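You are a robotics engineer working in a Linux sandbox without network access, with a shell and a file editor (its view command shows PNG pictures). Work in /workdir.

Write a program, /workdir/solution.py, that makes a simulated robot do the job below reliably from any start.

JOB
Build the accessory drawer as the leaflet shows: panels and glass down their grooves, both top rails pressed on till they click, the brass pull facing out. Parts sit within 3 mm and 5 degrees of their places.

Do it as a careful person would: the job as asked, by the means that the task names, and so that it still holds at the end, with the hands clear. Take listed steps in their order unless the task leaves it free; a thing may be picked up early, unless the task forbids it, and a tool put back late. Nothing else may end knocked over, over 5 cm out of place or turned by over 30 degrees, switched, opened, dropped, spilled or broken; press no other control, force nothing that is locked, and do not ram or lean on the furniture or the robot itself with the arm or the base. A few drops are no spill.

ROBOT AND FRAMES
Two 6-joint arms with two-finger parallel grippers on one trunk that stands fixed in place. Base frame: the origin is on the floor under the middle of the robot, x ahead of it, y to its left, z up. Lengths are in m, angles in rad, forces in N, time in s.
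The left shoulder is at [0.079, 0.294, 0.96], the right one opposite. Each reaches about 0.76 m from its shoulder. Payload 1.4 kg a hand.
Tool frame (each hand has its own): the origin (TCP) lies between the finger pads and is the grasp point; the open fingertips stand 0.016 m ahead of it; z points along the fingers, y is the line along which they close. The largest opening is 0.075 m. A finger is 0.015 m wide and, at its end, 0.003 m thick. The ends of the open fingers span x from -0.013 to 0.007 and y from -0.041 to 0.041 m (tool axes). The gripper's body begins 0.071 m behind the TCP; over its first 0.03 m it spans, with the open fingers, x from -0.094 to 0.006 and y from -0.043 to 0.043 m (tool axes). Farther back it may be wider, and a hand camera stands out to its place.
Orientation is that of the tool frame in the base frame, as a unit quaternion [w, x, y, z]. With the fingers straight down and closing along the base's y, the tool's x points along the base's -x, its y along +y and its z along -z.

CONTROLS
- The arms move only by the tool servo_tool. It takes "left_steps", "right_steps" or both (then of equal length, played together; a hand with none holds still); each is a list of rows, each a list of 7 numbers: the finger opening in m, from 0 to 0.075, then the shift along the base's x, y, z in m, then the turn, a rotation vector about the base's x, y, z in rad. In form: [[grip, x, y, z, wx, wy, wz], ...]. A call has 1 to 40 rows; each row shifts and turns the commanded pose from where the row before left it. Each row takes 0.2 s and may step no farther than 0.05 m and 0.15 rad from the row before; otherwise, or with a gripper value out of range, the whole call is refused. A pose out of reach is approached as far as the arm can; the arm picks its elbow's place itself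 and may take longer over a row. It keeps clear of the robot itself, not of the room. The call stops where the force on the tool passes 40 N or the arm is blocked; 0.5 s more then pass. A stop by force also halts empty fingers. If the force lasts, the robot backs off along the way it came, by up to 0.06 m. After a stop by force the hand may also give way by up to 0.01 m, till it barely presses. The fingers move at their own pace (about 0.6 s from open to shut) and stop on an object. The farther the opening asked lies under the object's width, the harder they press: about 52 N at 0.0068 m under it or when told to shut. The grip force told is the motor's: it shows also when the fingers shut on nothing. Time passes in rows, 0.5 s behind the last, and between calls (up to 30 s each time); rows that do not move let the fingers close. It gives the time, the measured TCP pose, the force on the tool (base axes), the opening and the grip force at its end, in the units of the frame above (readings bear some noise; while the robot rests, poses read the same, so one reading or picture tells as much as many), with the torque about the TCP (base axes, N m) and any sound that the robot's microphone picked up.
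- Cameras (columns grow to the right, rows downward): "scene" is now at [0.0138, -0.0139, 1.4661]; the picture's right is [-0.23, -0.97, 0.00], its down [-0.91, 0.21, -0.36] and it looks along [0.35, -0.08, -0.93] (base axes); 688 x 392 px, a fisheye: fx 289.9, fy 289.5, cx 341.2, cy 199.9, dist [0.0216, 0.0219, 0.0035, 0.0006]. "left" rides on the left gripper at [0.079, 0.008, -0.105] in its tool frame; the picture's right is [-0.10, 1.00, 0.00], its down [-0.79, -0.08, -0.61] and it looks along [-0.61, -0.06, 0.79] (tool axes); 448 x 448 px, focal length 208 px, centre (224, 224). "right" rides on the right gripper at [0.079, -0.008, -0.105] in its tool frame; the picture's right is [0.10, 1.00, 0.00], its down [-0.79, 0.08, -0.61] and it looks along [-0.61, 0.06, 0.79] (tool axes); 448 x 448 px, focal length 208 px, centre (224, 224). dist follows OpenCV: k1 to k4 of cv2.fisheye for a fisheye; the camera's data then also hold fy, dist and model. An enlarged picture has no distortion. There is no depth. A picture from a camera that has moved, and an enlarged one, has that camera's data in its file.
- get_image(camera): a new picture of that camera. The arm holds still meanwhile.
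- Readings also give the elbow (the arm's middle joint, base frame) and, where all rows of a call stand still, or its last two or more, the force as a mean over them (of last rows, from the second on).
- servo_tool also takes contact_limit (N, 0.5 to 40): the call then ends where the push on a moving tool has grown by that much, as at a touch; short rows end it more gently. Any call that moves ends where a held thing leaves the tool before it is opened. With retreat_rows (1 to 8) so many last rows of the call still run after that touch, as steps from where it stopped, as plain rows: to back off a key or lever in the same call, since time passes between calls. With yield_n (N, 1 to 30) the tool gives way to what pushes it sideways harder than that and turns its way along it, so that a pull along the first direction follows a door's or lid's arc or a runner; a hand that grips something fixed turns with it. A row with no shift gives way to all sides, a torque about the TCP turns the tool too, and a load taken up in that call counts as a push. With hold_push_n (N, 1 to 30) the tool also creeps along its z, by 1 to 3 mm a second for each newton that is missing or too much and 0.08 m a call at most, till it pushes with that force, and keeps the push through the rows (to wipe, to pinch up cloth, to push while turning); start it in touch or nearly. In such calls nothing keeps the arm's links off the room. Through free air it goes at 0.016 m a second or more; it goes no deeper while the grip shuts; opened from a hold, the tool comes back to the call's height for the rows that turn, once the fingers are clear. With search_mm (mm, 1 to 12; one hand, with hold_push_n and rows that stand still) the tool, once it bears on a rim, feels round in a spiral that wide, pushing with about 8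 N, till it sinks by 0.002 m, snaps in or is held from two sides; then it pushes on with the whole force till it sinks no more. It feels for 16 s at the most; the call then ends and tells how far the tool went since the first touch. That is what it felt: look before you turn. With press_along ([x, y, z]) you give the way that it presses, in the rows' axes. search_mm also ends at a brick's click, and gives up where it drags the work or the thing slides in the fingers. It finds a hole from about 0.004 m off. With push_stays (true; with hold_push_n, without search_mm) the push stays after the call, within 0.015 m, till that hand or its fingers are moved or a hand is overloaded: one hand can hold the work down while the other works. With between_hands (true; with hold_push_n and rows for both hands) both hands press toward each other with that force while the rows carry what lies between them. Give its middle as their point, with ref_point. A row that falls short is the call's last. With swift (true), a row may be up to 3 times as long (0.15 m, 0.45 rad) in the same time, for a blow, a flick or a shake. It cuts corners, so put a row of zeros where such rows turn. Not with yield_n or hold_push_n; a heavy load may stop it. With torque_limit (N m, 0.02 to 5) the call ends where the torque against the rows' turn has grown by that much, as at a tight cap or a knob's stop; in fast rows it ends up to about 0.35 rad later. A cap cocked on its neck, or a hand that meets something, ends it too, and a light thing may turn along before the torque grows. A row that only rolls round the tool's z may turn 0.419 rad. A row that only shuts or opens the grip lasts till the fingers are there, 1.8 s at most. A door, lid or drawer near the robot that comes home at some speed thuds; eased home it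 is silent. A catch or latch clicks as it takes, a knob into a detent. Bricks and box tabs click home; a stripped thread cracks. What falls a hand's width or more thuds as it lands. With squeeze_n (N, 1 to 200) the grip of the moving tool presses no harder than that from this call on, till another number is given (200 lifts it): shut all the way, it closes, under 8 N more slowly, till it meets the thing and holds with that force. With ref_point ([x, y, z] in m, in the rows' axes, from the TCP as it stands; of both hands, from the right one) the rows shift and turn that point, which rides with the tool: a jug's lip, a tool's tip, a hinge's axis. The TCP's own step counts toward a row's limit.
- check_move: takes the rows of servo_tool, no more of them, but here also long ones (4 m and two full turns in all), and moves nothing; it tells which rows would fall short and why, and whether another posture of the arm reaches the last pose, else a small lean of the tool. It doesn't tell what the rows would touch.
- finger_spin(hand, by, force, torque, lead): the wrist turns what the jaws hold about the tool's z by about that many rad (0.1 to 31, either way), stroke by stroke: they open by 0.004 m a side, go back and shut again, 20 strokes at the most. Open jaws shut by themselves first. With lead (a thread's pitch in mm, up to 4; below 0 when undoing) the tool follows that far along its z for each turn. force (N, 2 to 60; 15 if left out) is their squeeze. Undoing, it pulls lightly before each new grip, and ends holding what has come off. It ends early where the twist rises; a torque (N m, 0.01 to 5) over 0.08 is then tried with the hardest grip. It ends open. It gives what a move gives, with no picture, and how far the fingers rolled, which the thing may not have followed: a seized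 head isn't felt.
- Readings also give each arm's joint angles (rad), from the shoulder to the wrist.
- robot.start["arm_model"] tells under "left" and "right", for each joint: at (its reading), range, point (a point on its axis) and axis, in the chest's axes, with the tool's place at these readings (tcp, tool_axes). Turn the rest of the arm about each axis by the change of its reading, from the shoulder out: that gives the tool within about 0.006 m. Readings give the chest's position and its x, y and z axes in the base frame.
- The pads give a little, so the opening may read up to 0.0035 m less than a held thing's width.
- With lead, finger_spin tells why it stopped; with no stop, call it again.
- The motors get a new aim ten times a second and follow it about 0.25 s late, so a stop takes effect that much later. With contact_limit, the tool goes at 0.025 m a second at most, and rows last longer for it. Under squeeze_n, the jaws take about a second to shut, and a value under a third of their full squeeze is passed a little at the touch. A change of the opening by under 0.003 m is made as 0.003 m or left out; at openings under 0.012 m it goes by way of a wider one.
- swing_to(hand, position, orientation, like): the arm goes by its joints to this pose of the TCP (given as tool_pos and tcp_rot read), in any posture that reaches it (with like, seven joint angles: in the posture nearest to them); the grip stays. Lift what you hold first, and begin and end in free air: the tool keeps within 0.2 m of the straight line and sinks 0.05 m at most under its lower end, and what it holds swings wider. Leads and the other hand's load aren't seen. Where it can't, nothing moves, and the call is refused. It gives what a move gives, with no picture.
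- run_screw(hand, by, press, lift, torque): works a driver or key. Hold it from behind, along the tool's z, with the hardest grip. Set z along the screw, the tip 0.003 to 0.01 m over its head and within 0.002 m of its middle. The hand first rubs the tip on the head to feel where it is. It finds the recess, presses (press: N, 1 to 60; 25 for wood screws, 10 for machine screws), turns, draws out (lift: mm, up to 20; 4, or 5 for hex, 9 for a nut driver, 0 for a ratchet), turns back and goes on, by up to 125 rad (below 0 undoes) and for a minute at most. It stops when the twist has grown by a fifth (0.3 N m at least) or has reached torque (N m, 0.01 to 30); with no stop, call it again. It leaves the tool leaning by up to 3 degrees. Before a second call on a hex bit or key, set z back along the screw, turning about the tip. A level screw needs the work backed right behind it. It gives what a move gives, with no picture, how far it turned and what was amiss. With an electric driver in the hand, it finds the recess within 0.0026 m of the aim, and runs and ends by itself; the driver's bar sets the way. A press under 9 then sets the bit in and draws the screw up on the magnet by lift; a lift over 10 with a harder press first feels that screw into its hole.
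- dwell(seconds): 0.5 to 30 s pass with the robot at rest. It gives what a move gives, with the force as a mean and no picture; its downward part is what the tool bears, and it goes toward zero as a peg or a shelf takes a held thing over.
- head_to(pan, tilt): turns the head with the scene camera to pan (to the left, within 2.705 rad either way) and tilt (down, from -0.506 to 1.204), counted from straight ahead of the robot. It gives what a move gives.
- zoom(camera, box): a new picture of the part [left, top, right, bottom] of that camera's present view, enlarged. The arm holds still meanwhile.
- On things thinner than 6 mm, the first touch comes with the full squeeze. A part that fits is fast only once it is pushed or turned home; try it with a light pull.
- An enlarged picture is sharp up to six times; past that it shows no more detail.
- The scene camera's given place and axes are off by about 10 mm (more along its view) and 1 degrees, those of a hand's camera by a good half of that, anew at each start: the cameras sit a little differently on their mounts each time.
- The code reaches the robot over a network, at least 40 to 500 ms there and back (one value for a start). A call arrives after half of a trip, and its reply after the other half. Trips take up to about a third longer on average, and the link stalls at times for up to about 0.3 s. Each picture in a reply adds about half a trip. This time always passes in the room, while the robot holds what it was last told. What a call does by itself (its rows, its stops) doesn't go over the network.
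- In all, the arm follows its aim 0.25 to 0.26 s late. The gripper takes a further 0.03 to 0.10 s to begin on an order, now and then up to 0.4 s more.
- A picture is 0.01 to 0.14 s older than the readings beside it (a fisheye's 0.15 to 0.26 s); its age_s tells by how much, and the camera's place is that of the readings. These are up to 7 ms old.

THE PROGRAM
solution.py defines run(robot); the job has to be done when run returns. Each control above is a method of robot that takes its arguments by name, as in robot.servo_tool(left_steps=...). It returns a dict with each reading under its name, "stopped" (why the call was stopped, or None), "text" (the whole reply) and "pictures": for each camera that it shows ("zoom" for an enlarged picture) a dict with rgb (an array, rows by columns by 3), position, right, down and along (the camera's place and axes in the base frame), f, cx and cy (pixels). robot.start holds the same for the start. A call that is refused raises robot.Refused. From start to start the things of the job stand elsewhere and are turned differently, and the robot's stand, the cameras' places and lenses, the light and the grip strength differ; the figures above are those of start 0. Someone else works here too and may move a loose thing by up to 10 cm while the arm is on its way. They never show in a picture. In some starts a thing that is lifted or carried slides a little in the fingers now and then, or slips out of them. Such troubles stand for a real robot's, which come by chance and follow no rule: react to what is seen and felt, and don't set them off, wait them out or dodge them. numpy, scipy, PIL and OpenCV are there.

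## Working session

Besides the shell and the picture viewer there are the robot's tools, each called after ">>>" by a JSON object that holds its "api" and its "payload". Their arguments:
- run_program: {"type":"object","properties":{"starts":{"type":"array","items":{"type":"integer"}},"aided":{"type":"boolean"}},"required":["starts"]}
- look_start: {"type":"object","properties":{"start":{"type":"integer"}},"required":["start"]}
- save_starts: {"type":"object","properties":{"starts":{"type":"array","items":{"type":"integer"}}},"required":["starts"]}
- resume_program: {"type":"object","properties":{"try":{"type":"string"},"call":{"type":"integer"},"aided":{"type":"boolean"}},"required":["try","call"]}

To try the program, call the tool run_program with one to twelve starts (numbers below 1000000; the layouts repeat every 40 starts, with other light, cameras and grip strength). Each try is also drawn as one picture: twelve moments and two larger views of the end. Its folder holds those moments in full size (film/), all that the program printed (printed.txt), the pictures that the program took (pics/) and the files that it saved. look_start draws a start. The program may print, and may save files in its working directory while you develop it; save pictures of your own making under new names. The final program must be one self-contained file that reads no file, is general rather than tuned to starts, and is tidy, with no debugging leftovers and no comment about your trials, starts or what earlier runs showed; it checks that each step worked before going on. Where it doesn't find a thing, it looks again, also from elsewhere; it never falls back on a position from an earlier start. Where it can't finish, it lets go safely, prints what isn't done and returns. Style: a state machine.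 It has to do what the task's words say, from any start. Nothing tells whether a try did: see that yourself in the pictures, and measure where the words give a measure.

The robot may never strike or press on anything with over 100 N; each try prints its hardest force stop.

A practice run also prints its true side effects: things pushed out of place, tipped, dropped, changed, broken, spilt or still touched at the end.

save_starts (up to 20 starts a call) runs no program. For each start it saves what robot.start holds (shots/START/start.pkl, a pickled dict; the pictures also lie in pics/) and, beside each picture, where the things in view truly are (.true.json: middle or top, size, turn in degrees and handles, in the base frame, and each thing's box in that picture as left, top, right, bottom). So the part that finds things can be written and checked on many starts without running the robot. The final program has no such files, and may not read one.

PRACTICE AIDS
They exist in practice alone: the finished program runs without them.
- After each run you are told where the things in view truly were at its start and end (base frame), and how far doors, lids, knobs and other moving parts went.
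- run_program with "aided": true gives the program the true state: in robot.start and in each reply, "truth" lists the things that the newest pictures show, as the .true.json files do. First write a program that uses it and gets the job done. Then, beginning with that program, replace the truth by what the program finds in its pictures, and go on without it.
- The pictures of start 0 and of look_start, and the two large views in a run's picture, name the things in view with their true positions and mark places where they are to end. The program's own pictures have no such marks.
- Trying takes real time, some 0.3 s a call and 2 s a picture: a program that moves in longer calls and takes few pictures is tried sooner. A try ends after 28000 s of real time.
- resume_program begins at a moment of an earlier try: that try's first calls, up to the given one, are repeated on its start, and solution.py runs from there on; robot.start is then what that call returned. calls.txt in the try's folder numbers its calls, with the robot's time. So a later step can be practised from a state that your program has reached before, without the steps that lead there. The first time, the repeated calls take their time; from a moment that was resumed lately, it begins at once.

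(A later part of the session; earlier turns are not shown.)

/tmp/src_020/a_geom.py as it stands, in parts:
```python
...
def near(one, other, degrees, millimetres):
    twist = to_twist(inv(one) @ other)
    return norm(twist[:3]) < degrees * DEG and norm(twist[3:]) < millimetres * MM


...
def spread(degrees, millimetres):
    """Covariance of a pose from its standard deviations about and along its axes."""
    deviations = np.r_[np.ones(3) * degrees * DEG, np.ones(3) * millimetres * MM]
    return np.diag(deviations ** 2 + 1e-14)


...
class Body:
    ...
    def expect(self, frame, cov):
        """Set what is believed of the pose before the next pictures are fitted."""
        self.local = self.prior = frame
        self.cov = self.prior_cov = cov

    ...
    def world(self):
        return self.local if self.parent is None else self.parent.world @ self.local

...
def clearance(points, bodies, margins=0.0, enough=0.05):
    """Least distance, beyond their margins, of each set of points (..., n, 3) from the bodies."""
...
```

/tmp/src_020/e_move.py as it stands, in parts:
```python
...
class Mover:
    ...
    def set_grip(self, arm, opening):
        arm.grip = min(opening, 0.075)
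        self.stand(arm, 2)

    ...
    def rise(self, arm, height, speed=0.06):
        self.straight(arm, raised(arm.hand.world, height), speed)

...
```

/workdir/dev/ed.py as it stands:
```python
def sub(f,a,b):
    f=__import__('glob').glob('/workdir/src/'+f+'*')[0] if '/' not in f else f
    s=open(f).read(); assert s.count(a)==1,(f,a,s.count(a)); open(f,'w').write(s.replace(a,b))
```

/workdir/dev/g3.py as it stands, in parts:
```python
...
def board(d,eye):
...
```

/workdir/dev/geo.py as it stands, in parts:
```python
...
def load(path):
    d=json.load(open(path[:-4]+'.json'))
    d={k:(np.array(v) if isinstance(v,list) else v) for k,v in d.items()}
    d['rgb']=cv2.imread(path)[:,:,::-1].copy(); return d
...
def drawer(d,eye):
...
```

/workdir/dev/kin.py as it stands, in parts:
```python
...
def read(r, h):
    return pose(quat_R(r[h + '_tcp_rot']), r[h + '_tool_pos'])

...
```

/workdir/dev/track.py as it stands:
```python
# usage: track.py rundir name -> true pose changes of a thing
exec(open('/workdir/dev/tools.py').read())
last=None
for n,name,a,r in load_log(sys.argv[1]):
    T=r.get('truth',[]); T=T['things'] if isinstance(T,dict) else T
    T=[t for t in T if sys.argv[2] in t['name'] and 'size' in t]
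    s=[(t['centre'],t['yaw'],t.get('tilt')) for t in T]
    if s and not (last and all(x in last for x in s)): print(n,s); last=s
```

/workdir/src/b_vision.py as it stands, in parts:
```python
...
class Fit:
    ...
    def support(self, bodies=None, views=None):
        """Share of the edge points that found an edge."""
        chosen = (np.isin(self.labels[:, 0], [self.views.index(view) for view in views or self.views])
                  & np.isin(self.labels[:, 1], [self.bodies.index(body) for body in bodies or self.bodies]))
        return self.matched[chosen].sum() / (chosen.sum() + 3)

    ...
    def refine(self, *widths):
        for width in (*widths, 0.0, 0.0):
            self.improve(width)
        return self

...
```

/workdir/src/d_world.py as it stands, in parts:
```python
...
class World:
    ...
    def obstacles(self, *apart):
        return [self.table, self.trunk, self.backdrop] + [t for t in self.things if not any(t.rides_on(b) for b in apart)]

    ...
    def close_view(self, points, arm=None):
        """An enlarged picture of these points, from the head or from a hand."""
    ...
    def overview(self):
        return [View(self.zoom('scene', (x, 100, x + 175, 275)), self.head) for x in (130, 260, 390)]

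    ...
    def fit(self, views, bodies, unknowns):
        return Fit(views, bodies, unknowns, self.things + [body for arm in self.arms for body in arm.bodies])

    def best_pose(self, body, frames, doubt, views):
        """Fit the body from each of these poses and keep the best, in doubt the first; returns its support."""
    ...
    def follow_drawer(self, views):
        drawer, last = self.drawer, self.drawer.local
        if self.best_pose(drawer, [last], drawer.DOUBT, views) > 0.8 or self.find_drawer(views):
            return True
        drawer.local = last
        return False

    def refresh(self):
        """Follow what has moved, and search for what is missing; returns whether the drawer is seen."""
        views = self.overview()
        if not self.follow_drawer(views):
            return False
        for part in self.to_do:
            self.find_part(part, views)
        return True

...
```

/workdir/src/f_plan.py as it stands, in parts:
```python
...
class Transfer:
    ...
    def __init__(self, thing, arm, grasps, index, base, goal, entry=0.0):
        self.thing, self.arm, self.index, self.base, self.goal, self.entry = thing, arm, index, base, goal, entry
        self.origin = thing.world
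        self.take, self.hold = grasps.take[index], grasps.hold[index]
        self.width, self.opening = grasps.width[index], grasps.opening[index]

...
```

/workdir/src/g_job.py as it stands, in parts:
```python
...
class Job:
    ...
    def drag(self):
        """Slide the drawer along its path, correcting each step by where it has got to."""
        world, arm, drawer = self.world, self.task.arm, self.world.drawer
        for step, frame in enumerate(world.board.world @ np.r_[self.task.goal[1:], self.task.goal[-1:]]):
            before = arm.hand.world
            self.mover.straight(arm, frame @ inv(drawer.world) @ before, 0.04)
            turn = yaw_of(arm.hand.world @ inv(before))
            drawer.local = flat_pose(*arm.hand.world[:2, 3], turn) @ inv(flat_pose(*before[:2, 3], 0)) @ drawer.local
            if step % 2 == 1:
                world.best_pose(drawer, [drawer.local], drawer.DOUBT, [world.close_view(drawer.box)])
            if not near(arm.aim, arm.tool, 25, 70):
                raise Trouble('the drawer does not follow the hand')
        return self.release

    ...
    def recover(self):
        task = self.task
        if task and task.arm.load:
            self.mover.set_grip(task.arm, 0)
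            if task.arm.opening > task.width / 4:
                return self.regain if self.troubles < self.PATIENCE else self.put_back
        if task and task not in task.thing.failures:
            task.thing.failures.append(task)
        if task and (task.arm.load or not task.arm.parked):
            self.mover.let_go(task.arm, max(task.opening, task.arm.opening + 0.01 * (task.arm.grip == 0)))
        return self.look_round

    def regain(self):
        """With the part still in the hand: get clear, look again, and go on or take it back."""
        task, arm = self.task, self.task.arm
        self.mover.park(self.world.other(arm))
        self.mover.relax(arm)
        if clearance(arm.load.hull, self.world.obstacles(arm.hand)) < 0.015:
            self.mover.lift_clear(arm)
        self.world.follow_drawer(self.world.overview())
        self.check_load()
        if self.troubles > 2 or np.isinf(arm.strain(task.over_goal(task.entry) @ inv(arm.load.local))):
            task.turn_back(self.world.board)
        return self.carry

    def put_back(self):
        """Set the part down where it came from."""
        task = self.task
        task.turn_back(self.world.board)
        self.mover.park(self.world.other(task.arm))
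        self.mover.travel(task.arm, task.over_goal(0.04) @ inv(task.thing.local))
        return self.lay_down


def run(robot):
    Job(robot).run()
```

```bash
cd /workdir && for d in runs/01[89]* runs/020*; do awk -v d=$d '/s DRAG/{f=1;s="";next} /^[0-9]|PRINT/{if(f&&s!="")print substr(d,6) s; f=0} f&&/best drawer/{s=s" "substr($5,3)}' $d/dbg.txt; done | tr '\n' ';'
```

```text
018_start1 71 76 93 93 96;018_start12 78;018_start6 73 70 94 96 96;019_start1 74 73 71 76 95 96 96;019_start12 94 94 95 94 95 89;019_start13 77 76 81 90 90 90;019_start14 91 93 94 95;019_start15 84 88 91 94 89 84 91;019_start16 93 92 93 89 96 97 90 95;019_start18 94 93 96 93 93;020_start18 95 94 93 96 94 93;020_start19 89;020_start19 85 86 20 10 07 05 08;020_start19 90 85 11 13 90 90 90 89 90 18 14;020_start20 85 75 93 77 84 92 83 78 78 69 94 96;020_start21 96 96 96 97 95 92 95 94 95 95 95 96 95 91 85 86;020_start22 94 95 94 95 89;020_start23 92 92 93 91 89 87 80;020_start24 83 82 90 86 88 85 91 93 73 90 95 94 94 91;020_start27 85 83 86 92 95;
```

```bash
cd /workdir && export OMP_NUM_THREADS=1 && python3 - <<'E'
exec(open('dev/ed.py').read())
sub('g_','''            if step % 2 == 1:
                world.best_pose(drawer, [drawer.local], drawer.DOUBT, [world.close_view(drawer.box)])
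            if not near(arm.aim, arm.tool, 25, 70):
''','''            lost = step % 2 and world.best_pose(drawer, [drawer.local], drawer.DOUBT, [world.close_view(drawer.box)]) < 0.45
            if lost or not near(arm.aim, arm.tool, 25, 70):
''')
sub('d_','''    def refresh(self):
        """Follow what has moved, and search for what is missing; returns whether the drawer is seen."""
        views = self.overview()
        if not self.follow_drawer(views):
''','''    def follow_board(self, views):
        self.board.expect(self.board.local, spread([0, 0, 0.2], [1, 1, 0]))
        return self.fit(views, [self.board], [self.board]).refine(1.0).support() > 0.5

    def refresh(self):
        """Follow what has moved, and search for what is missing; returns whether the drawer and the board are seen."""
        views = self.overview()
        if not (self.follow_drawer(views) and self.follow_board(views)):
''')
sub('g_','''            self.mover.set_grip(task.arm, 0)
            if task.arm.opening > task.width / 4:
                return self.regain if self.troubles < self.PATIENCE else self.put_back
''','''            task.setbacks += 1
            self.mover.set_grip(task.arm, 0)
            if task.arm.opening > task.width / 4 and task.setbacks < 7:
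                return {5: self.put_back, 6: self.put_down}.get(task.setbacks, self.regain)
''')
sub('g_','if self.troubles > 2 or np.isinf','if task.setbacks > 2 or np.isinf')
sub('g_','''        return self.lay_down


def run''','''        return self.lay_down

    def put_down(self):
        """With no way back, lower the part onto whatever is under it."""
        arm, drops = self.task.arm, np.arange(0, 0.4, 0.002)
        free = clearance(arm.load.hull - drops[:, None, None] * [0, 0, 1], self.world.obstacles(arm.hand))
        self.mover.rise(arm, -drops[(free < 0).argmax()], 0.04)
        return self.release


def run''')
sub('f_','''        self.origin = thing.world
''','''        self.origin = thing.world
        self.setbacks = 0
''')
E
dev/mk
```

```text
(no output)
```

>>> {"api": "run_program", "payload": {"starts": [19,25,26,28,29,30,31,32,33,34], "aided": true}}

```text
start 19: the program ran to its end; ended at 869 s after 529 calls; force stops 0; side effects: none; picture: runs/021_start19/film.png
truly, at the start (base frame, m): drawer floor middle [0.497, -0.111, 0.796], turned 106.0 degrees; side panel middle [0.504, 0.095, 0.784], turned -91.0 degrees; side panel middle [0.505, 0.16, 0.784], turned -91.0 degrees; back panel middle [0.467, -0.399, 0.784], turned -1.0 degrees; glass pane middle [0.468, -0.334, 0.784], turned -1.0 degrees; brass pull middle [0.368, 0.12, 0.756], turned 59.0 degrees; top rail middle [0.543, 0.3, 0.754], turned 123.0 degrees; top rail middle [0.416, -0.476, 0.762], turned -113.0 degrees; grey work board middle [0.471, -0.119, 0.752], turned -91.0 degrees
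truly, at the end (base frame, m): drawer floor middle [0.42, -0.119, 0.796], turned -128.0 degrees; side panel middle [0.334, -0.228, 0.8], turned -128.0 degrees; side panel middle [0.507, -0.01, 0.8], turned -128.0 degrees; back panel middle [0.498, -0.18, 0.8], turned 52.0 degrees; glass pane middle [0.342, -0.057, 0.8], turned 52.0 degrees; brass pull middle [0.336, -0.053, 0.824], turned -128.0 degrees; top rail middle [0.506, -0.01, 0.842], turned 52.0 degrees; top rail middle [0.334, -0.228, 0.842], turned -128.0 degrees
The drawer is built.

start 25: the program ran to its end; ended at 547 s after 462 calls; force stops 0; side effects: none; picture: runs/021_start25/film.png
truly, at the start (base frame, m): drawer floor middle [0.565, 0.006, 0.796], turned -82.0 degrees; side panel middle [0.555, 0.226, 0.784], turned -90.0 degrees; side panel middle [0.556, 0.291, 0.784], turned -90.0 degrees; back panel middle [0.521, -0.269, 0.784], turned 0.0 degrees; glass pane middle [0.521, -0.204, 0.784], turned 0.0 degrees; brass pull middle [0.498, 0.428, 0.756], turned 4.0 degrees; top rail middle [0.526, 0.366, 0.762], turned -90.0 degrees; top rail middle [0.468, -0.366, 0.762], turned 55.0 degrees; grey work board middle [0.523, 0.011, 0.752], turned -90.0 degrees
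truly, at the end (base frame, m): drawer floor middle [0.474, 0.011, 0.796], turned -124.0 degrees; side panel middle [0.396, -0.104, 0.8], turned -124.0 degrees; side panel middle [0.554, 0.125, 0.8], turned -124.0 degrees; back panel middle [0.557, -0.044, 0.8], turned 56.0 degrees; glass pane middle [0.392, 0.066, 0.8], turned 56.0 degrees; brass pull middle [0.386, 0.07, 0.824], turned -124.0 degrees; top rail middle [0.553, 0.126, 0.842], turned -124.0 degrees; top rail middle [0.396, -0.104, 0.842], turned 56.0 degrees
The drawer is built.

start 26: the program ran to its end; ended at 719 s after 508 calls; force stops 0; side effects: none; picture: runs/021_start26/film.png
truly, at the start (base frame, m): drawer floor middle [0.38, -0.172, 0.796], turned 160.0 degrees; side panel middle [0.408, 0.076, 0.784], turned -91.0 degrees; side panel middle [0.409, 0.141, 0.784], turned -91.0 degrees; back panel middle [0.366, -0.419, 0.784], turned -1.0 degrees; glass pane middle [0.367, -0.354, 0.784], turned -1.0 degrees; brass pull middle [0.238, 0.204, 0.756], turned -174.0 degrees; top rail middle [0.459, 0.275, 0.754], turned 89.0 degrees; top rail middle [0.315, -0.569, 0.754], turned -11.0 degrees; grey work board middle [0.372, -0.139, 0.752], turned -91.0 degrees
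truly, at the end (base frame, m): drawer floor middle [0.38, -0.172, 0.796], turned 160.0 degrees; side panel middle [0.51, -0.221, 0.8], turned -20.0 degrees; side panel middle [0.249, -0.125, 0.8], turned 159.0 degrees; back panel middle [0.345, -0.265, 0.8], turned -20.0 degrees; glass pane middle [0.414, -0.079, 0.8], turned -20.0 degrees; brass pull middle [0.416, -0.072, 0.824], turned 160.0 degrees; top rail middle [0.249, -0.124, 0.842], turned -20.0 degrees; top rail middle [0.51, -0.22, 0.842], turned 160.0 degrees
approach: the brass pull is not where it was seen
carry: the left arm was stopped: stopped in row 5 (left hand): the held thing left the tool; the commanded pose is now the measured one
The drawer is built.

start 28: the program ran to its end; ended at 753 s after 499 calls; force stops 0; side effects: none; picture: runs/021_start28/film.png
truly, at the start (base frame, m): drawer floor middle [0.485, -0.07, 0.796], turned -90.0 degrees; side panel middle [0.458, 0.183, 0.784], turned -89.0 degrees; side panel middle [0.458, 0.248, 0.784], turned -89.0 degrees; back panel middle [0.434, -0.312, 0.784], turned 1.0 degrees; glass pane middle [0.433, -0.247, 0.784], turned 1.0 degrees; brass pull middle [0.274, -0.081, 0.756], turned -82.0 degrees; top rail middle [0.469, 0.357, 0.754], turned 128.0 degrees; top rail middle [0.42, -0.368, 0.762], turned -83.0 degrees; grey work board middle [0.431, -0.032, 0.752], turned -89.0 degrees
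truly, at the end (base frame, m): drawer floor middle [0.452, -0.031, 0.796], turned -108.0 degrees; side panel middle [0.41, -0.164, 0.8], turned -108.0 degrees; side panel middle [0.495, 0.101, 0.8], turned -108.0 degrees; back panel middle [0.547, -0.061, 0.8], turned 72.0 degrees; glass pane middle [0.358, 0.0, 0.8], turned 72.0 degrees; brass pull middle [0.352, 0.002, 0.824], turned -108.0 degrees; top rail middle [0.495, 0.101, 0.842], turned 72.0 degrees; top rail middle [0.41, -0.164, 0.842], turned -108.0 degrees
The drawer is built.

start 29: the program ran to its end; ended at 774 s after 524 calls; force stops 0; side effects: none; picture: runs/021_start29/film.png
truly, at the start (base frame, m): drawer floor middle [0.474, -0.106, 0.796], turned -85.0 degrees; side panel middle [0.513, 0.08, 0.784], turned -90.0 degrees; side panel middle [0.513, 0.145, 0.784], turned -90.0 degrees; back panel middle [0.479, -0.415, 0.784], turned 0.0 degrees; glass pane middle [0.479, -0.35, 0.784], turned 0.0 degrees; brass pull middle [0.355, 0.165, 0.756], turned 116.0 degrees; top rail middle [0.527, 0.27, 0.754], turned -89.0 degrees; top rail middle [0.466, -0.531, 0.754], turned 81.0 degrees
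truly, at the end (base frame, m): drawer floor middle [0.434, -0.133, 0.796], turned 161.0 degrees; side panel middle [0.565, -0.177, 0.8], turned -19.0 degrees; side panel middle [0.302, -0.087, 0.8], turned 161.0 degrees; back panel middle [0.402, -0.226, 0.8], turned -19.0 degrees; glass pane middle [0.467, -0.039, 0.8], turned -19.0 degrees; brass pull middle [0.47, -0.033, 0.824], turned 161.0 degrees; top rail middle [0.302, -0.088, 0.842], turned 161.0 degrees; top rail middle [0.565, -0.178, 0.842], turned 161.0 degrees
carry: the right arm was stopped: stopped in row 6 (right hand): the held thing left the tool; the commanded pose is now the measured one
The drawer is built.

start 30: the program ran to its end; ended at 771 s after 518 calls; force stops 0; side effects: none; picture: runs/021_start30/film.png
truly, at the start (base frame, m): drawer floor middle [0.37, -0.1, 0.796], turned -90.0 degrees; side panel middle [0.4, 0.115, 0.784], turned -90.0 degrees; side panel middle [0.4, 0.18, 0.784], turned -90.0 degrees; back panel middle [0.37, -0.38, 0.784], turned 0.0 degrees; glass pane middle [0.37, -0.315, 0.784], turned 0.0 degrees; brass pull middle [0.206, 0.231, 0.756], turned -101.0 degrees; top rail middle [0.421, 0.318, 0.754], turned 101.0 degrees; top rail middle [0.389, -0.463, 0.76], turned -69.0 degrees; grey work board middle [0.37, -0.1, 0.752], turned -90.0 degrees; white lounge t-shirt middle [0.688, -0.182, 0.784], its own corners (two of the hem, then the upper outer ends) [[0.782, -0.174, 0.743], [0.678, -0.2, 0.742], [0.769, -0.053, 0.752], [0.757, -0.242, 0.741]], the middle of its top edge [0.578, -0.15, 0.745], 12% lying open; olive lounge shorts middle [0.699, 0.135, 0.77], its own corners (two of the hem, then the upper outer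 ends) [[0.748, 0.126, 0.741], [0.744, 0.237, 0.741], [0.627, 0.26, 0.744], [0.602, 0.118, 0.743]], the middle of its top edge [0.676, 0.216, 0.741], 19% lying open
truly, at the end (base frame, m): drawer floor middle [0.37, -0.1, 0.796], turned -90.0 degrees; side panel middle [0.371, -0.238, 0.8], turned -90.0 degrees; back panel middle [0.469, -0.1, 0.8], turned 90.0 degrees; glass pane middle [0.271, -0.099, 0.8], turned 90.0 degrees; brass pull middle [0.264, -0.1, 0.824], turned -90.0 degrees; top rail middle [0.37, 0.039, 0.842], turned 90.0 degrees; top rail middle [0.37, -0.239, 0.842], turned -90.0 degrees
The drawer is built.

start 31: the program ran to its end; ended at 635 s after 559 calls; force stops 0; side effects: none; picture: runs/021_start31/film.png
truly, at the start (base frame, m): drawer floor middle [0.537, -0.079, 0.796], turned -89.0 degrees; side panel middle [0.565, 0.136, 0.784], turned -89.0 degrees; side panel middle [0.564, 0.201, 0.784], turned -89.0 degrees; back panel middle [0.54, -0.359, 0.784], turned 1.0 degrees; glass pane middle [0.54, -0.294, 0.784], turned 1.0 degrees; brass pull middle [0.417, 0.17, 0.756], turned -93.0 degrees; top rail middle [0.528, 0.304, 0.759], turned 84.0 degrees; top rail middle [0.492, -0.503, 0.754], turned -74.0 degrees
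truly, at the end (base frame, m): drawer floor middle [0.479, -0.063, 0.796], turned -117.0 degrees; side panel middle [0.416, -0.187, 0.8], turned -117.0 degrees; side panel middle [0.542, 0.06, 0.8], turned -117.0 degrees; back panel middle [0.568, -0.107, 0.8], turned 63.0 degrees; glass pane middle [0.39, -0.018, 0.8], turned 63.0 degrees; brass pull middle [0.384, -0.015, 0.824], turned -117.0 degrees; top rail middle [0.542, 0.061, 0.842], turned 63.0 degrees; top rail middle [0.415, -0.186, 0.842], turned -117.0 degrees
drag: the drawer does not follow the hand
The drawer is built.

start 32: the program ran to its end; ended at 608 s after 476 calls; force stops 0; side effects: none; picture: runs/021_start32/film.png
truly, at the start (base frame, m): drawer floor middle [0.565, 0.099, 0.796], turned 180.0 degrees; side panel middle [0.554, 0.237, 0.784], turned -89.0 degrees; side panel middle [0.553, 0.302, 0.784], turned -89.0 degrees; back panel middle [0.532, -0.258, 0.784], turned 1.0 degrees; glass pane middle [0.531, -0.193, 0.784], turned 1.0 degrees; brass pull middle [0.354, 0.346, 0.756], turned -18.0 degrees; top rail middle [0.561, 0.424, 0.758], turned 60.0 degrees; top rail middle [0.497, -0.328, 0.762], turned 92.0 degrees; grey work board middle [0.527, 0.022, 0.752], turned -89.0 degrees
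truly, at the end (base frame, m): drawer floor middle [0.476, 0.017, 0.796], turned -133.0 degrees; side panel middle [0.382, -0.086, 0.8], turned -133.0 degrees; side panel middle [0.571, 0.118, 0.8], turned -133.0 degrees; back panel middle [0.549, -0.051, 0.8], turned 47.0 degrees; glass pane middle [0.404, 0.084, 0.8], turned 47.0 degrees; brass pull middle [0.398, 0.088, 0.824], turned -133.0 degrees; top rail middle [0.571, 0.118, 0.842], turned 47.0 degrees; top rail middle [0.382, -0.085, 0.842], turned 47.0 degrees
The drawer is built.

start 33: the program ran to its end; ended at 838 s after 544 calls; force stops 0; side effects: none; picture: runs/021_start33/film.png
truly, at the start (base frame, m): drawer floor middle [0.475, -0.073, 0.796], turned -89.0 degrees; side panel middle [0.501, 0.143, 0.784], turned -89.0 degrees; side panel middle [0.5, 0.208, 0.784], turned -89.0 degrees; back panel middle [0.48, -0.353, 0.784], turned 1.0 degrees; glass pane middle [0.478, -0.288, 0.784], turned 1.0 degrees; brass pull middle [0.327, 0.061, 0.756], turned 125.0 degrees; top rail middle [0.536, 0.32, 0.754], turned -111.0 degrees; top rail middle [0.482, -0.518, 0.755], turned 35.0 degrees
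truly, at the end (base frame, m): drawer floor middle [0.425, -0.077, 0.796], turned -132.0 degrees; side panel middle [0.333, -0.181, 0.8], turned -132.0 degrees; side panel middle [0.518, 0.026, 0.8], turned -132.0 degrees; back panel middle [0.499, -0.143, 0.8], turned 48.0 degrees; glass pane middle [0.351, -0.011, 0.8], turned 48.0 degrees; brass pull middle [0.346, -0.006, 0.824], turned -132.0 degrees; top rail middle [0.518, 0.026, 0.842], turned -132.0 degrees; top rail middle [0.332, -0.18, 0.842], turned 48.0 degrees
The drawer is built.

start 34: the program ran to its end; ended at 780 s after 634 calls; force stops 0; side effects: none; picture: runs/021_start34/film.png
truly, at the start (base frame, m): drawer floor middle [0.422, -0.106, 0.796], turned -165.0 degrees; side panel middle [0.452, 0.07, 0.784], turned -89.0 degrees; side panel middle [0.451, 0.135, 0.784], turned -89.0 degrees; back panel middle [0.43, -0.426, 0.784], turned 1.0 degrees; glass pane middle [0.429, -0.361, 0.784], turned 1.0 degrees; brass pull middle [0.312, 0.142, 0.756], turned -178.0 degrees; top rail middle [0.495, 0.225, 0.761], turned 90.0 degrees; top rail middle [0.353, -0.514, 0.761], turned 76.0 degrees; grey work board middle [0.426, -0.146, 0.752], turned -89.0 degrees; white lounge t-shirt middle [0.738, -0.233, 0.784], its own corners (two of the hem, then the upper outer ends) [[0.832, -0.225, 0.743], [0.728, -0.251, 0.742], [0.819, -0.104, 0.752], [0.807, -0.292, 0.741]], the middle of its top edge [0.628, -0.201, 0.745], 12% lying open
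truly, at the end (base frame, m): drawer floor middle [0.375, -0.148, 0.796], turned 164.0 degrees; side panel middle [0.509, -0.186, 0.8], turned -16.0 degrees; side panel middle [0.241, -0.11, 0.8], turned 164.0 degrees; back panel middle [0.346, -0.242, 0.8], turned -16.0 degrees; glass pane middle [0.402, -0.052, 0.8], turned -16.0 degrees; brass pull middle [0.404, -0.046, 0.824], turned 164.0 degrees; top rail middle [0.241, -0.109, 0.842], turned -16.0 degrees; top rail middle [0.508, -0.186, 0.842], turned 164.0 degrees
The drawer is built.
```

```bash
cd /workdir && export OMP_NUM_THREADS=1; n=$(grep -n "PRINT drag" runs/021_start31/dbg.txt | head -1 | cut -d: -f1); sed -n "$((n-16)),$((n+6))p" runs/021_start31/dbg.txt | cut -c1-150; python3 dev/track.py runs/021_start31 "drawer floor" | head -14; for s in 26 29; do grep -B12 "PRINT carry" runs/021_start$s/dbg.txt | grep "grip"; grep "TASK\|PRINT\|thud" runs/021_start$s/dbg.txt | cut -c1-100; done
```

```text
   26 best brass pull 0.78 (410.2 164.2 755.2 | y-94.0 p-1.5 r17.9)
26 9s PLAN
TASK drawer floor right to board take (139.0 -99.0 76.0 | y-0.0 p0.0 r180.0) goal (0.0 -50.0 0.0 | y-36.0 p0.0 r0.0) (11,)
26 9s APPROACH
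   28 obs r[0.5 0.6 -1.0|6.5 5.3 -1.3] M 77 T 88 d[-0.0 -0.0 -0.0|0.4 1.6 -0.0]
28 37s DESCEND
   30 obs r[0.5 0.6 -1.1|6.7 5.2 -1.2] M 76 T 92 d[-0.0 -0.0 -0.0|0.1 -0.0 -0.0]
   32 obs r[0.5 0.6 -1.1|6.0 5.6 -1.4] M 81 T 94 d[-0.0 0.0 -0.1|0.2 -0.0 -0.0]
32 43s GRASP
   grip 0.0219
33 44s DRAG
   36 best drawer floor 0.70 (512.8 -92.0 748.0 | y-91.9 p-0.0 r0.0)
   39 best drawer floor 0.68 (478.9 -84.1 748.0 | y-89.1 p-0.0 r0.0)
   42 best drawer floor 0.95 (462.4 -85.2 748.0 | y-97.6 p-0.0 r0.0)
   45 best drawer floor 0.96 (472.4 -73.3 748.0 | y-107.6 p-0.0 r0.0)
   48 best drawer floor 0.14 (476.5 -91.6 748.0 | y-125.8 p-0.0 r0.0)
PRINT drag: the drawer does not follow the hand
48 68s RECOVER
   grip 0.0423
51 73s LOOK_ROUND
   55 best drawer floor 0.93 (470.4 -68.6 748.0 | y-117.3 p-0.0 r0.0)
   56 best back panel 0.99 (532.5 -365.5 783.8 | y0.4 p-0.1 r-0.2)
   57 best first side panel 0.97 (557.8 130.2 783.6 | y0.5 p-0.1 r-0.1)
0 [([0.537, -0.079, 0.796], -89.0, 0)]
33 [([0.538, -0.079, 0.796], -89.0, 0)]
34 [([0.536, -0.079, 0.8], -89.0, 2)]
35 [([0.519, -0.086, 0.8], -92.0, 2)]
37 [([0.501, -0.08, 0.8], -90.0, 2)]
38 [([0.485, -0.078, 0.8], -89.0, 2)]
40 [([0.474, -0.086, 0.797], -94.0, 0)]
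41 [([0.47, -0.079, 0.796], -97.0, 0)]
43 [([0.479, -0.068, 0.796], -104.0, 0)]
44 [([0.48, -0.067, 0.796], -108.0, 0)]
46 [([0.48, -0.065, 0.796], -113.0, 0)]
47 [([0.478, -0.063, 0.796], -117.0, 0)]
436 [([0.479, -0.063, 0.796], -117.0, 0)]
   grip 0.0239
TASK back panel right to drawer floor take (-0.0 0.0 22.0 | y180.0 p0.0 r180.0) goal (0.0 99.0 51.6 
TASK first side panel right to drawer floor take (-18.9 0.0 23.0 | y180.0 p14.0 r180.0) goal (-139.0
TASK second side panel left to drawer floor take (-3.9 0.0 23.0 | y180.0 p14.0 r180.0) goal (139.0 0
TASK glass pane right to drawer floor take (-1.9 0.0 22.6 | y180.0 p7.0 r180.0) goal (0.0 -99.0 51.6
TASK first top rail left to drawer floor take (3.9 -0.0 12.8 | y-0.0 p14.0 r180.0) goal (139.0 0.0 9
TASK second top rail right to drawer floor take (1.9 -0.0 12.4 | y-0.0 p7.0 r180.0) goal (-139.0 0.0
TASK brass pull left to board take (-5.7 0.0 16.1 | y-0.0 p-21.0 r180.0) goal (-350.0 -135.0 8.3 | y
TASK brass pull left to drawer floor take (5.7 -0.0 16.1 | y-0.0 p21.0 r180.0) goal (0.0 -105.9 75.8
PRINT approach: the brass pull is not where it was seen
TASK brass pull left to drawer floor take (5.7 -0.0 16.1 | y-0.0 p21.0 r180.0) goal (0.0 -105.9 75.8
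PRINT carry: the left arm was stopped: stopped in row 5 (left hand): the held thing left the tool; t
TASK brass pull left to drawer floor take (5.7 -0.0 16.1 | y-0.0 p21.0 r180.0) goal (0.0 -105.9 75.8
PRINT The drawer is built.
   grip 0.0209
TASK drawer floor right to board take (139.0 -99.0 76.0 | y-0.0 p0.0 r180.0) goal (0.0 -50.0 0.0 | y
TASK back panel right to drawer floor take (-1.9 0.0 22.6 | y180.0 p7.0 r180.0) goal (0.0 99.0 51.6 
TASK first side panel right to drawer floor take (-39.2 0.0 22.5 | y180.0 p35.0 r180.0) goal (-139.0
TASK second side panel left to drawer floor take (-3.9 0.0 23.0 | y180.0 p14.0 r180.0) goal (139.0 0
TASK glass pane right to drawer floor take (-5.7 0.0 23.1 | y180.0 p21.0 r180.0) goal (0.0 -99.0 51.
TASK first top rail right to drawer floor take (7.5 -0.0 12.7 | y-0.0 p28.0 r180.0) goal (-139.0 0.0
PRINT carry: the right arm was stopped: stopped in row 6 (right hand): the held thing left the tool;
TASK first top rail right to drawer floor take (7.5 -0.0 12.7 | y-0.0 p28.0 r180.0) goal (-139.0 0.0
TASK second top rail left to drawer floor take (-1.9 0.0 12.4 | y180.0 p7.0 r180.0) goal (139.0 0.0 
TASK brass pull left to drawer floor take (5.7 -0.0 16.1 | y-0.0 p21.0 r180.0) goal (0.0 -105.9 75.8
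PRINT The drawer is built.
```

>>> {"api": "run_program", "payload": {"starts": [35,36,37,38,39,0,2,4,3,5,7,8], "aided": true}}

```text
start 35: the program ran to its end; ended at 965 s after 670 calls; force stops 0; side effects: gd pull on the floor; picture: runs/022_start35/film.png
truly, at the start (base frame, m): drawer floor middle [0.519, 0.052, 0.796], turned -86.0 degrees; side panel middle [0.55, 0.24, 0.784], turned -90.0 degrees; side panel middle [0.55, 0.305, 0.784], turned -90.0 degrees; back panel middle [0.517, -0.255, 0.784], turned 0.0 degrees; glass pane middle [0.517, -0.19, 0.784], turned 0.0 degrees; brass pull middle [0.352, 0.088, 0.756], turned 162.0 degrees; top rail middle [0.609, 0.418, 0.754], turned -116.0 degrees; top rail middle [0.474, -0.418, 0.754], turned 114.0 degrees; grey work board middle [0.518, 0.025, 0.752], turned -90.0 degrees
truly, at the end (base frame, m): drawer floor middle [0.519, 0.022, 0.796], turned -129.0 degrees; side panel middle [0.432, -0.086, 0.8], turned -129.0 degrees; side panel middle [0.607, 0.131, 0.8], turned -129.0 degrees; back panel middle [0.597, -0.039, 0.8], turned 51.0 degrees; glass pane middle [0.443, 0.085, 0.8], turned 51.0 degrees; top rail middle [0.606, 0.131, 0.842], turned -129.0 degrees; top rail middle [0.432, -0.086, 0.842], turned 51.0 degrees
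carry: the left arm was stopped: stopped in row 5 (left hand): the held thing left the tool; the commanded pose is now the measured one
approach: the brass pull is not where it was seen
approach: the brass pull is not where it was seen
approach: the brass pull is not where it was seen
search: the brass pull is not to be seen
approach: the brass pull is not where it was seen
approach: the brass pull is not where it was seen
approach: the brass pull is not where it was seen
Not done: brass pull.

start 36: the program ran to its end; ended at 960 s after 595 calls; force stops 0; side effects: none; picture: runs/022_start36/film.png
truly, at the start (base frame, m): drawer floor middle [0.477, -0.025, 0.796], turned 168.0 degrees; side panel middle [0.515, 0.159, 0.784], turned -92.0 degrees; side panel middle [0.518, 0.224, 0.784], turned -92.0 degrees; back panel middle [0.47, -0.335, 0.784], turned -2.0 degrees; glass pane middle [0.472, -0.27, 0.784], turned -2.0 degrees; brass pull middle [0.311, 0.187, 0.755], turned -122.0 degrees; top rail middle [0.502, 0.392, 0.755], turned -144.0 degrees; top rail middle [0.504, -0.458, 0.759], turned -51.0 degrees; grey work board middle [0.479, -0.055, 0.752], turned -92.0 degrees
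truly, at the end (base frame, m): drawer floor middle [0.427, -0.054, 0.796], turned -137.0 degrees; side panel middle [0.325, -0.149, 0.8], turned -138.0 degrees; side panel middle [0.53, 0.04, 0.8], turned -137.0 degrees; back panel middle [0.494, -0.127, 0.8], turned 43.0 degrees; glass pane middle [0.359, 0.018, 0.8], turned 43.0 degrees; brass pull middle [0.354, 0.023, 0.824], turned -137.0 degrees; top rail middle [0.529, 0.04, 0.842], turned -137.0 degrees; top rail middle [0.325, -0.149, 0.842], turned -137.0 degrees
The drawer is built.

start 37: the program ran to its end; ended at 835 s after 626 calls; force stops 0; side effects: none; picture: runs/022_start37/film.png
truly, at the start (base frame, m): drawer floor middle [0.569, -0.041, 0.796], turned 92.0 degrees; side panel middle [0.553, 0.197, 0.784], turned -89.0 degrees; side panel middle [0.553, 0.262, 0.784], turned -89.0 degrees; back panel middle [0.528, -0.298, 0.784], turned 1.0 degrees; glass pane middle [0.528, -0.233, 0.784], turned 1.0 degrees; brass pull middle [0.454, 0.388, 0.756], turned 117.0 degrees; top rail middle [0.522, 0.337, 0.762], turned -89.0 degrees; top rail middle [0.475, -0.396, 0.762], turned -81.0 degrees; grey work board middle [0.526, -0.018, 0.752], turned -89.0 degrees
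truly, at the end (base frame, m): drawer floor middle [0.468, -0.026, 0.796], turned -136.0 degrees; side panel middle [0.368, -0.124, 0.8], turned -136.0 degrees; side panel middle [0.567, 0.07, 0.8], turned -136.0 degrees; back panel middle [0.537, -0.097, 0.8], turned 44.0 degrees; glass pane middle [0.398, 0.045, 0.8], turned 44.0 degrees; brass pull middle [0.393, 0.049, 0.824], turned -136.0 degrees; top rail middle [0.567, 0.071, 0.842], turned -135.0 degrees; top rail middle [0.368, -0.123, 0.842], turned -136.0 degrees
drag: the drawer does not follow the hand
The drawer is built.

start 38: the program ran to its end; ended at 641 s after 516 calls; force stops 0; side effects: none; picture: runs/022_start38/film.png
truly, at the start (base frame, m): drawer floor middle [0.403, -0.041, 0.796], turned 9.0 degrees; side panel middle [0.408, 0.125, 0.784], turned -89.0 degrees; side panel middle [0.408, 0.19, 0.784], turned -89.0 degrees; back panel middle [0.383, -0.37, 0.784], turned 1.0 degrees; glass pane middle [0.383, -0.305, 0.784], turned 1.0 degrees; brass pull middle [0.26, 0.261, 0.756], turned 98.0 degrees; top rail middle [0.402, 0.368, 0.746], turned -89.0 degrees; grey work board middle [0.381, -0.09, 0.752], turned -89.0 degrees; white lounge t-shirt middle [0.688, -0.183, 0.784], its own corners (two of the hem, then the upper outer ends) [[0.782, -0.175, 0.743], [0.678, -0.201, 0.742], [0.769, -0.054, 0.752], [0.757, -0.242, 0.741]], the middle of its top edge [0.578, -0.151, 0.745], 12% lying open
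truly, at the end (base frame, m): drawer floor middle [0.356, -0.089, 0.796], turned -100.0 degrees; side panel middle [0.333, -0.226, 0.8], turned -100.0 degrees; side panel middle [0.379, 0.048, 0.8], turned -100.0 degrees; back panel middle [0.453, -0.105, 0.8], turned 80.0 degrees; glass pane middle [0.257, -0.074, 0.8], turned 80.0 degrees; brass pull middle [0.25, -0.073, 0.824], turned -100.0 degrees; top rail middle [0.379, 0.048, 0.842], turned -99.0 degrees; top rail middle [0.332, -0.226, 0.842], turned 80.0 degrees
The drawer is built.

start 39: the program ran to its end; ended at 572 s after 481 calls; force stops 0; side effects: none; picture: runs/022_start39/film.png
truly, at the start (base frame, m): drawer floor middle [0.418, -0.138, 0.796], turned -91.0 degrees; side panel middle [0.451, 0.076, 0.784], turned -91.0 degrees; side panel middle [0.452, 0.141, 0.784], turned -91.0 degrees; back panel middle [0.415, -0.418, 0.784], turned -1.0 degrees; glass pane middle [0.416, -0.353, 0.784], turned -1.0 degrees; brass pull middle [0.252, -0.16, 0.756], turned 163.0 degrees; top rail middle [0.511, 0.25, 0.76], turned 116.0 degrees; top rail middle [0.452, -0.571, 0.756], turned -21.0 degrees; grey work board middle [0.418, -0.138, 0.752], turned -91.0 degrees
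truly, at the end (base frame, m): drawer floor middle [0.418, -0.138, 0.796], turned -91.0 degrees; side panel middle [0.416, -0.278, 0.8], turned -91.0 degrees; side panel middle [0.42, 0.0, 0.8], turned -91.0 degrees; back panel middle [0.518, -0.139, 0.8], turned 89.0 degrees; glass pane middle [0.319, -0.137, 0.8], turned 89.0 degrees; brass pull middle [0.312, -0.137, 0.824], turned -91.0 degrees; top rail middle [0.42, 0.001, 0.842], turned 89.0 degrees; top rail middle [0.417, -0.277, 0.842], turned 89.0 degrees
lift: the right arm was stopped: stopped in row 6 (right hand): the held thing left the tool; the commanded pose is now the measured one
The drawer is built.

start 0: the program ran to its end; ended at 816 s after 528 calls; force stops 0; side effects: none; picture: runs/022_start0/film.png
truly, at the start (base frame, m): drawer floor middle [0.565, 0.002, 0.796], turned -85.0 degrees; side panel middle [0.561, 0.221, 0.784], turned -91.0 degrees; side panel middle [0.562, 0.286, 0.784], turned -91.0 degrees; back panel middle [0.526, -0.273, 0.784], turned -1.0 degrees; glass pane middle [0.526, -0.208, 0.784], turned -1.0 degrees; brass pull middle [0.368, 0.165, 0.756], turned 153.0 degrees; top rail middle [0.587, 0.441, 0.754], turned -157.0 degrees; top rail middle [0.532, -0.431, 0.754], turned 68.0 degrees; grey work board middle [0.529, 0.007, 0.752], turned -91.0 degrees
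truly, at the end (base frame, m): drawer floor middle [0.527, 0.008, 0.796], turned -121.0 degrees; side panel middle [0.456, -0.111, 0.8], turned -121.0 degrees; side panel middle [0.6, 0.127, 0.8], turned -121.0 degrees; back panel middle [0.613, -0.043, 0.8], turned 59.0 degrees; glass pane middle [0.442, 0.059, 0.8], turned 59.0 degrees; brass pull middle [0.436, 0.063, 0.824], turned -121.0 degrees; top rail middle [0.599, 0.127, 0.842], turned -121.0 degrees; top rail middle [0.455, -0.111, 0.842], turned 59.0 degrees
carry: the right arm was stopped: stopped in row 5 (right hand): the held thing left the tool; the commanded pose is now the measured one
The drawer is built.

start 2: the program ran to its end; ended at 560 s after 450 calls; force stops 0; side effects: none; picture: runs/022_start2/film.png
truly, at the start (base frame, m): drawer floor middle [0.423, -0.042, 0.796], turned -91.0 degrees; side panel middle [0.458, 0.172, 0.784], turned -91.0 degrees; side panel middle [0.46, 0.237, 0.784], turned -91.0 degrees; back panel middle [0.416, -0.322, 0.784], turned -1.0 degrees; glass pane middle [0.418, -0.257, 0.784], turned -1.0 degrees; brass pull middle [0.32, 0.222, 0.756], turned -78.0 degrees; top rail middle [0.44, 0.322, 0.762], turned 76.0 degrees; top rail middle [0.446, -0.467, 0.756], turned -121.0 degrees; grey work board middle [0.423, -0.042, 0.752], turned -91.0 degrees
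truly, at the end (base frame, m): drawer floor middle [0.38, -0.038, 0.796], turned -120.0 degrees; side panel middle [0.46, 0.201, 0.774], turned -91.0 degrees; side panel middle [0.461, 0.24, 0.784], turned -91.0 degrees; back panel middle [0.466, -0.087, 0.8], turned 60.0 degrees; glass pane middle [0.418, -0.257, 0.784], turned -1.0 degrees; brass pull middle [0.32, 0.222, 0.756], turned -78.0 degrees; top rail middle [0.441, 0.321, 0.762], turned 76.0 degrees; top rail middle [0.446, -0.468, 0.756], turned -122.0 degrees
lower: the first side panel or its place is not where it should be
enter: the first side panel does not go in
lower: the first side panel or its place is not where it should be
approach: the first side panel is not where it was seen
approach: the first side panel is not where it was seen
grasp: the fingers did not shut squarely on the first side panel
grasp: the fingers did not shut squarely on the first side panel
grasp: the fingers did not shut squarely on the first side panel
Not done: first side panel, second side panel, glass pane, first top rail, second top rail, brass pull.

start 4: the program ran to its end; ended at 793 s after 499 calls; force stops 0; side effects: none; picture: runs/022_start4/film.png
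truly, at the start (base frame, m): drawer floor middle [0.389, -0.028, 0.796], turned -179.0 degrees; side panel middle [0.397, 0.141, 0.784], turned -89.0 degrees; side panel middle [0.396, 0.206, 0.784], turned -89.0 degrees; back panel middle [0.371, -0.355, 0.784], turned 1.0 degrees; glass pane middle [0.37, -0.29, 0.784], turned 1.0 degrees; brass pull middle [0.246, 0.304, 0.756], turned 25.0 degrees; top rail middle [0.414, 0.359, 0.754], turned -112.0 degrees; top rail middle [0.337, -0.415, 0.762], turned -89.0 degrees; grey work board middle [0.369, -0.075, 0.752], turned -89.0 degrees
truly, at the end (base frame, m): drawer floor middle [0.346, -0.073, 0.796], turned -143.0 degrees; side panel middle [0.236, -0.157, 0.8], turned -142.0 degrees; side panel middle [0.457, 0.011, 0.8], turned -142.0 degrees; back panel middle [0.407, -0.151, 0.8], turned 37.0 degrees; glass pane middle [0.286, 0.006, 0.8], turned 37.0 degrees; brass pull middle [0.281, 0.011, 0.824], turned -143.0 degrees; top rail middle [0.457, 0.012, 0.842], turned -142.0 degrees; top rail middle [0.236, -0.158, 0.842], turned -142.0 degrees
lift: the right arm was stopped: stopped in row 6 (right hand): the held thing left the tool; the commanded pose is now the measured one
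approach: the brass pull is not where it was seen
The drawer is built.

start 3: the program ran to its end; ended at 572 s after 466 calls; force stops 0; side effects: none; picture: runs/022_start3/film.png
truly, at the start (base frame, m): drawer floor middle [0.425, -0.141, 0.796], turned -91.0 degrees; side panel middle [0.457, 0.074, 0.784], turned -91.0 degrees; side panel middle [0.458, 0.139, 0.784], turned -91.0 degrees; back panel middle [0.422, -0.421, 0.784], turned -1.0 degrees; glass pane middle [0.423, -0.356, 0.784], turned -1.0 degrees; brass pull middle [0.269, -0.2, 0.756], turned -47.0 degrees; top rail middle [0.426, 0.286, 0.756], turned 124.0 degrees; top rail middle [0.386, -0.567, 0.754], turned 62.0 degrees; grey work board middle [0.425, -0.141, 0.752], turned -91.0 degrees; white lounge t-shirt middle [0.738, -0.233, 0.784], its own corners (two of the hem, then the upper outer ends) [[0.832, -0.225, 0.743], [0.728, -0.251, 0.742], [0.819, -0.104, 0.752], [0.807, -0.292, 0.741]], the middle of its top edge [0.628, -0.201, 0.745], 12% lying open
truly, at the end (base frame, m): drawer floor middle [0.421, -0.141, 0.796], turned -48.0 degrees; side panel middle [0.515, -0.243, 0.8], turned -48.0 degrees; side panel middle [0.327, -0.038, 0.8], turned -48.0 degrees; back panel middle [0.494, -0.074, 0.8], turned -48.0 degrees; glass pane middle [0.347, -0.207, 0.8], turned -48.0 degrees; brass pull middle [0.342, -0.211, 0.824], turned -48.0 degrees; top rail middle [0.328, -0.038, 0.842], turned 132.0 degrees; top rail middle [0.514, -0.244, 0.842], turned 132.0 degrees
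The drawer is built.

start 5: the program ran to its end; ended at 572 s after 540 calls; force stops 0; side effects: none; picture: runs/022_start5/film.png
truly, at the start (base frame, m): drawer floor middle [0.429, -0.092, 0.796], turned -91.0 degrees; side panel middle [0.463, 0.123, 0.784], turned -91.0 degrees; side panel middle [0.463, 0.188, 0.784], turned -91.0 degrees; back panel middle [0.425, -0.372, 0.784], turned -1.0 degrees; glass pane middle [0.426, -0.307, 0.784], turned -1.0 degrees; brass pull middle [0.274, 0.118, 0.758], turned -154.0 degrees; top rail middle [0.459, 0.319, 0.758], turned 35.0 degrees; top rail middle [0.454, -0.451, 0.762], turned -105.0 degrees; grey work board middle [0.429, -0.092, 0.752], turned -91.0 degrees
truly, at the end (base frame, m): drawer floor middle [0.383, -0.09, 0.796], turned -133.0 degrees; side panel middle [0.288, -0.19, 0.8], turned -133.0 degrees; side panel middle [0.478, 0.011, 0.8], turned -133.0 degrees; back panel middle [0.456, -0.156, 0.8], turned 47.0 degrees; glass pane middle [0.31, -0.022, 0.8], turned 47.0 degrees; brass pull middle [0.305, -0.018, 0.824], turned -133.0 degrees; top rail middle [0.477, 0.012, 0.842], turned 47.0 degrees; top rail middle [0.288, -0.192, 0.842], turned -133.0 degrees
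The drawer is built.

start 7: the program ran to its end; ended at 941 s after 560 calls; force stops 0; side effects: none; picture: runs/022_start7/film.png
truly, at the start (base frame, m): drawer floor middle [0.455, -0.059, 0.796], turned -179.0 degrees; side panel middle [0.469, 0.13, 0.784], turned -90.0 degrees; side panel middle [0.468, 0.195, 0.784], turned -90.0 degrees; back panel middle [0.442, -0.365, 0.784], turned 0.0 degrees; glass pane middle [0.441, -0.3, 0.784], turned 0.0 degrees; brass pull middle [0.288, 0.243, 0.756], turned -69.0 degrees; top rail middle [0.438, 0.27, 0.762], turned -90.0 degrees; top rail middle [0.401, -0.491, 0.758], turned 47.0 degrees; grey work board middle [0.44, -0.085, 0.752], turned -90.0 degrees
truly, at the end (base frame, m): drawer floor middle [0.389, -0.087, 0.796], turned -143.0 degrees; side panel middle [0.277, -0.17, 0.8], turned -143.0 degrees; side panel middle [0.5, -0.004, 0.8], turned -143.0 degrees; back panel middle [0.449, -0.165, 0.8], turned 37.0 degrees; glass pane middle [0.329, -0.008, 0.8], turned 37.0 degrees; brass pull middle [0.324, -0.003, 0.824], turned -143.0 degrees; top rail middle [0.5, -0.003, 0.842], turned -143.0 degrees; top rail middle [0.278, -0.17, 0.842], turned -143.0 degrees
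The drawer is built.

start 8: the program ran to its end; ended at 647 s after 524 calls; force stops 0; side effects: none; picture: runs/022_start8/film.png
truly, at the start (base frame, m): drawer floor middle [0.396, -0.02, 0.796], turned 17.0 degrees; side panel middle [0.415, 0.176, 0.784], turned -89.0 degrees; side panel middle [0.414, 0.241, 0.784], turned -89.0 degrees; back panel middle [0.389, -0.319, 0.784], turned 1.0 degrees; glass pane middle [0.389, -0.254, 0.784], turned 1.0 degrees; brass pull middle [0.251, 0.167, 0.756], turned -168.0 degrees; top rail middle [0.397, 0.392, 0.755], turned -131.0 degrees; top rail middle [0.39, -0.472, 0.755], turned -155.0 degrees; grey work board middle [0.387, -0.039, 0.752], turned -89.0 degrees
truly, at the end (base frame, m): drawer floor middle [0.363, -0.039, 0.796], turned -86.0 degrees; side panel middle [0.375, -0.178, 0.8], turned 94.0 degrees; side panel middle [0.351, 0.1, 0.8], turned 95.0 degrees; back panel middle [0.461, -0.03, 0.8], turned -86.0 degrees; glass pane middle [0.264, -0.048, 0.8], turned -85.0 degrees; brass pull middle [0.258, -0.048, 0.824], turned -85.0 degrees; top rail middle [0.374, -0.177, 0.842], turned 95.0 degrees; top rail middle [0.352, 0.1, 0.842], turned -86.0 degrees
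The drawer is built.
```

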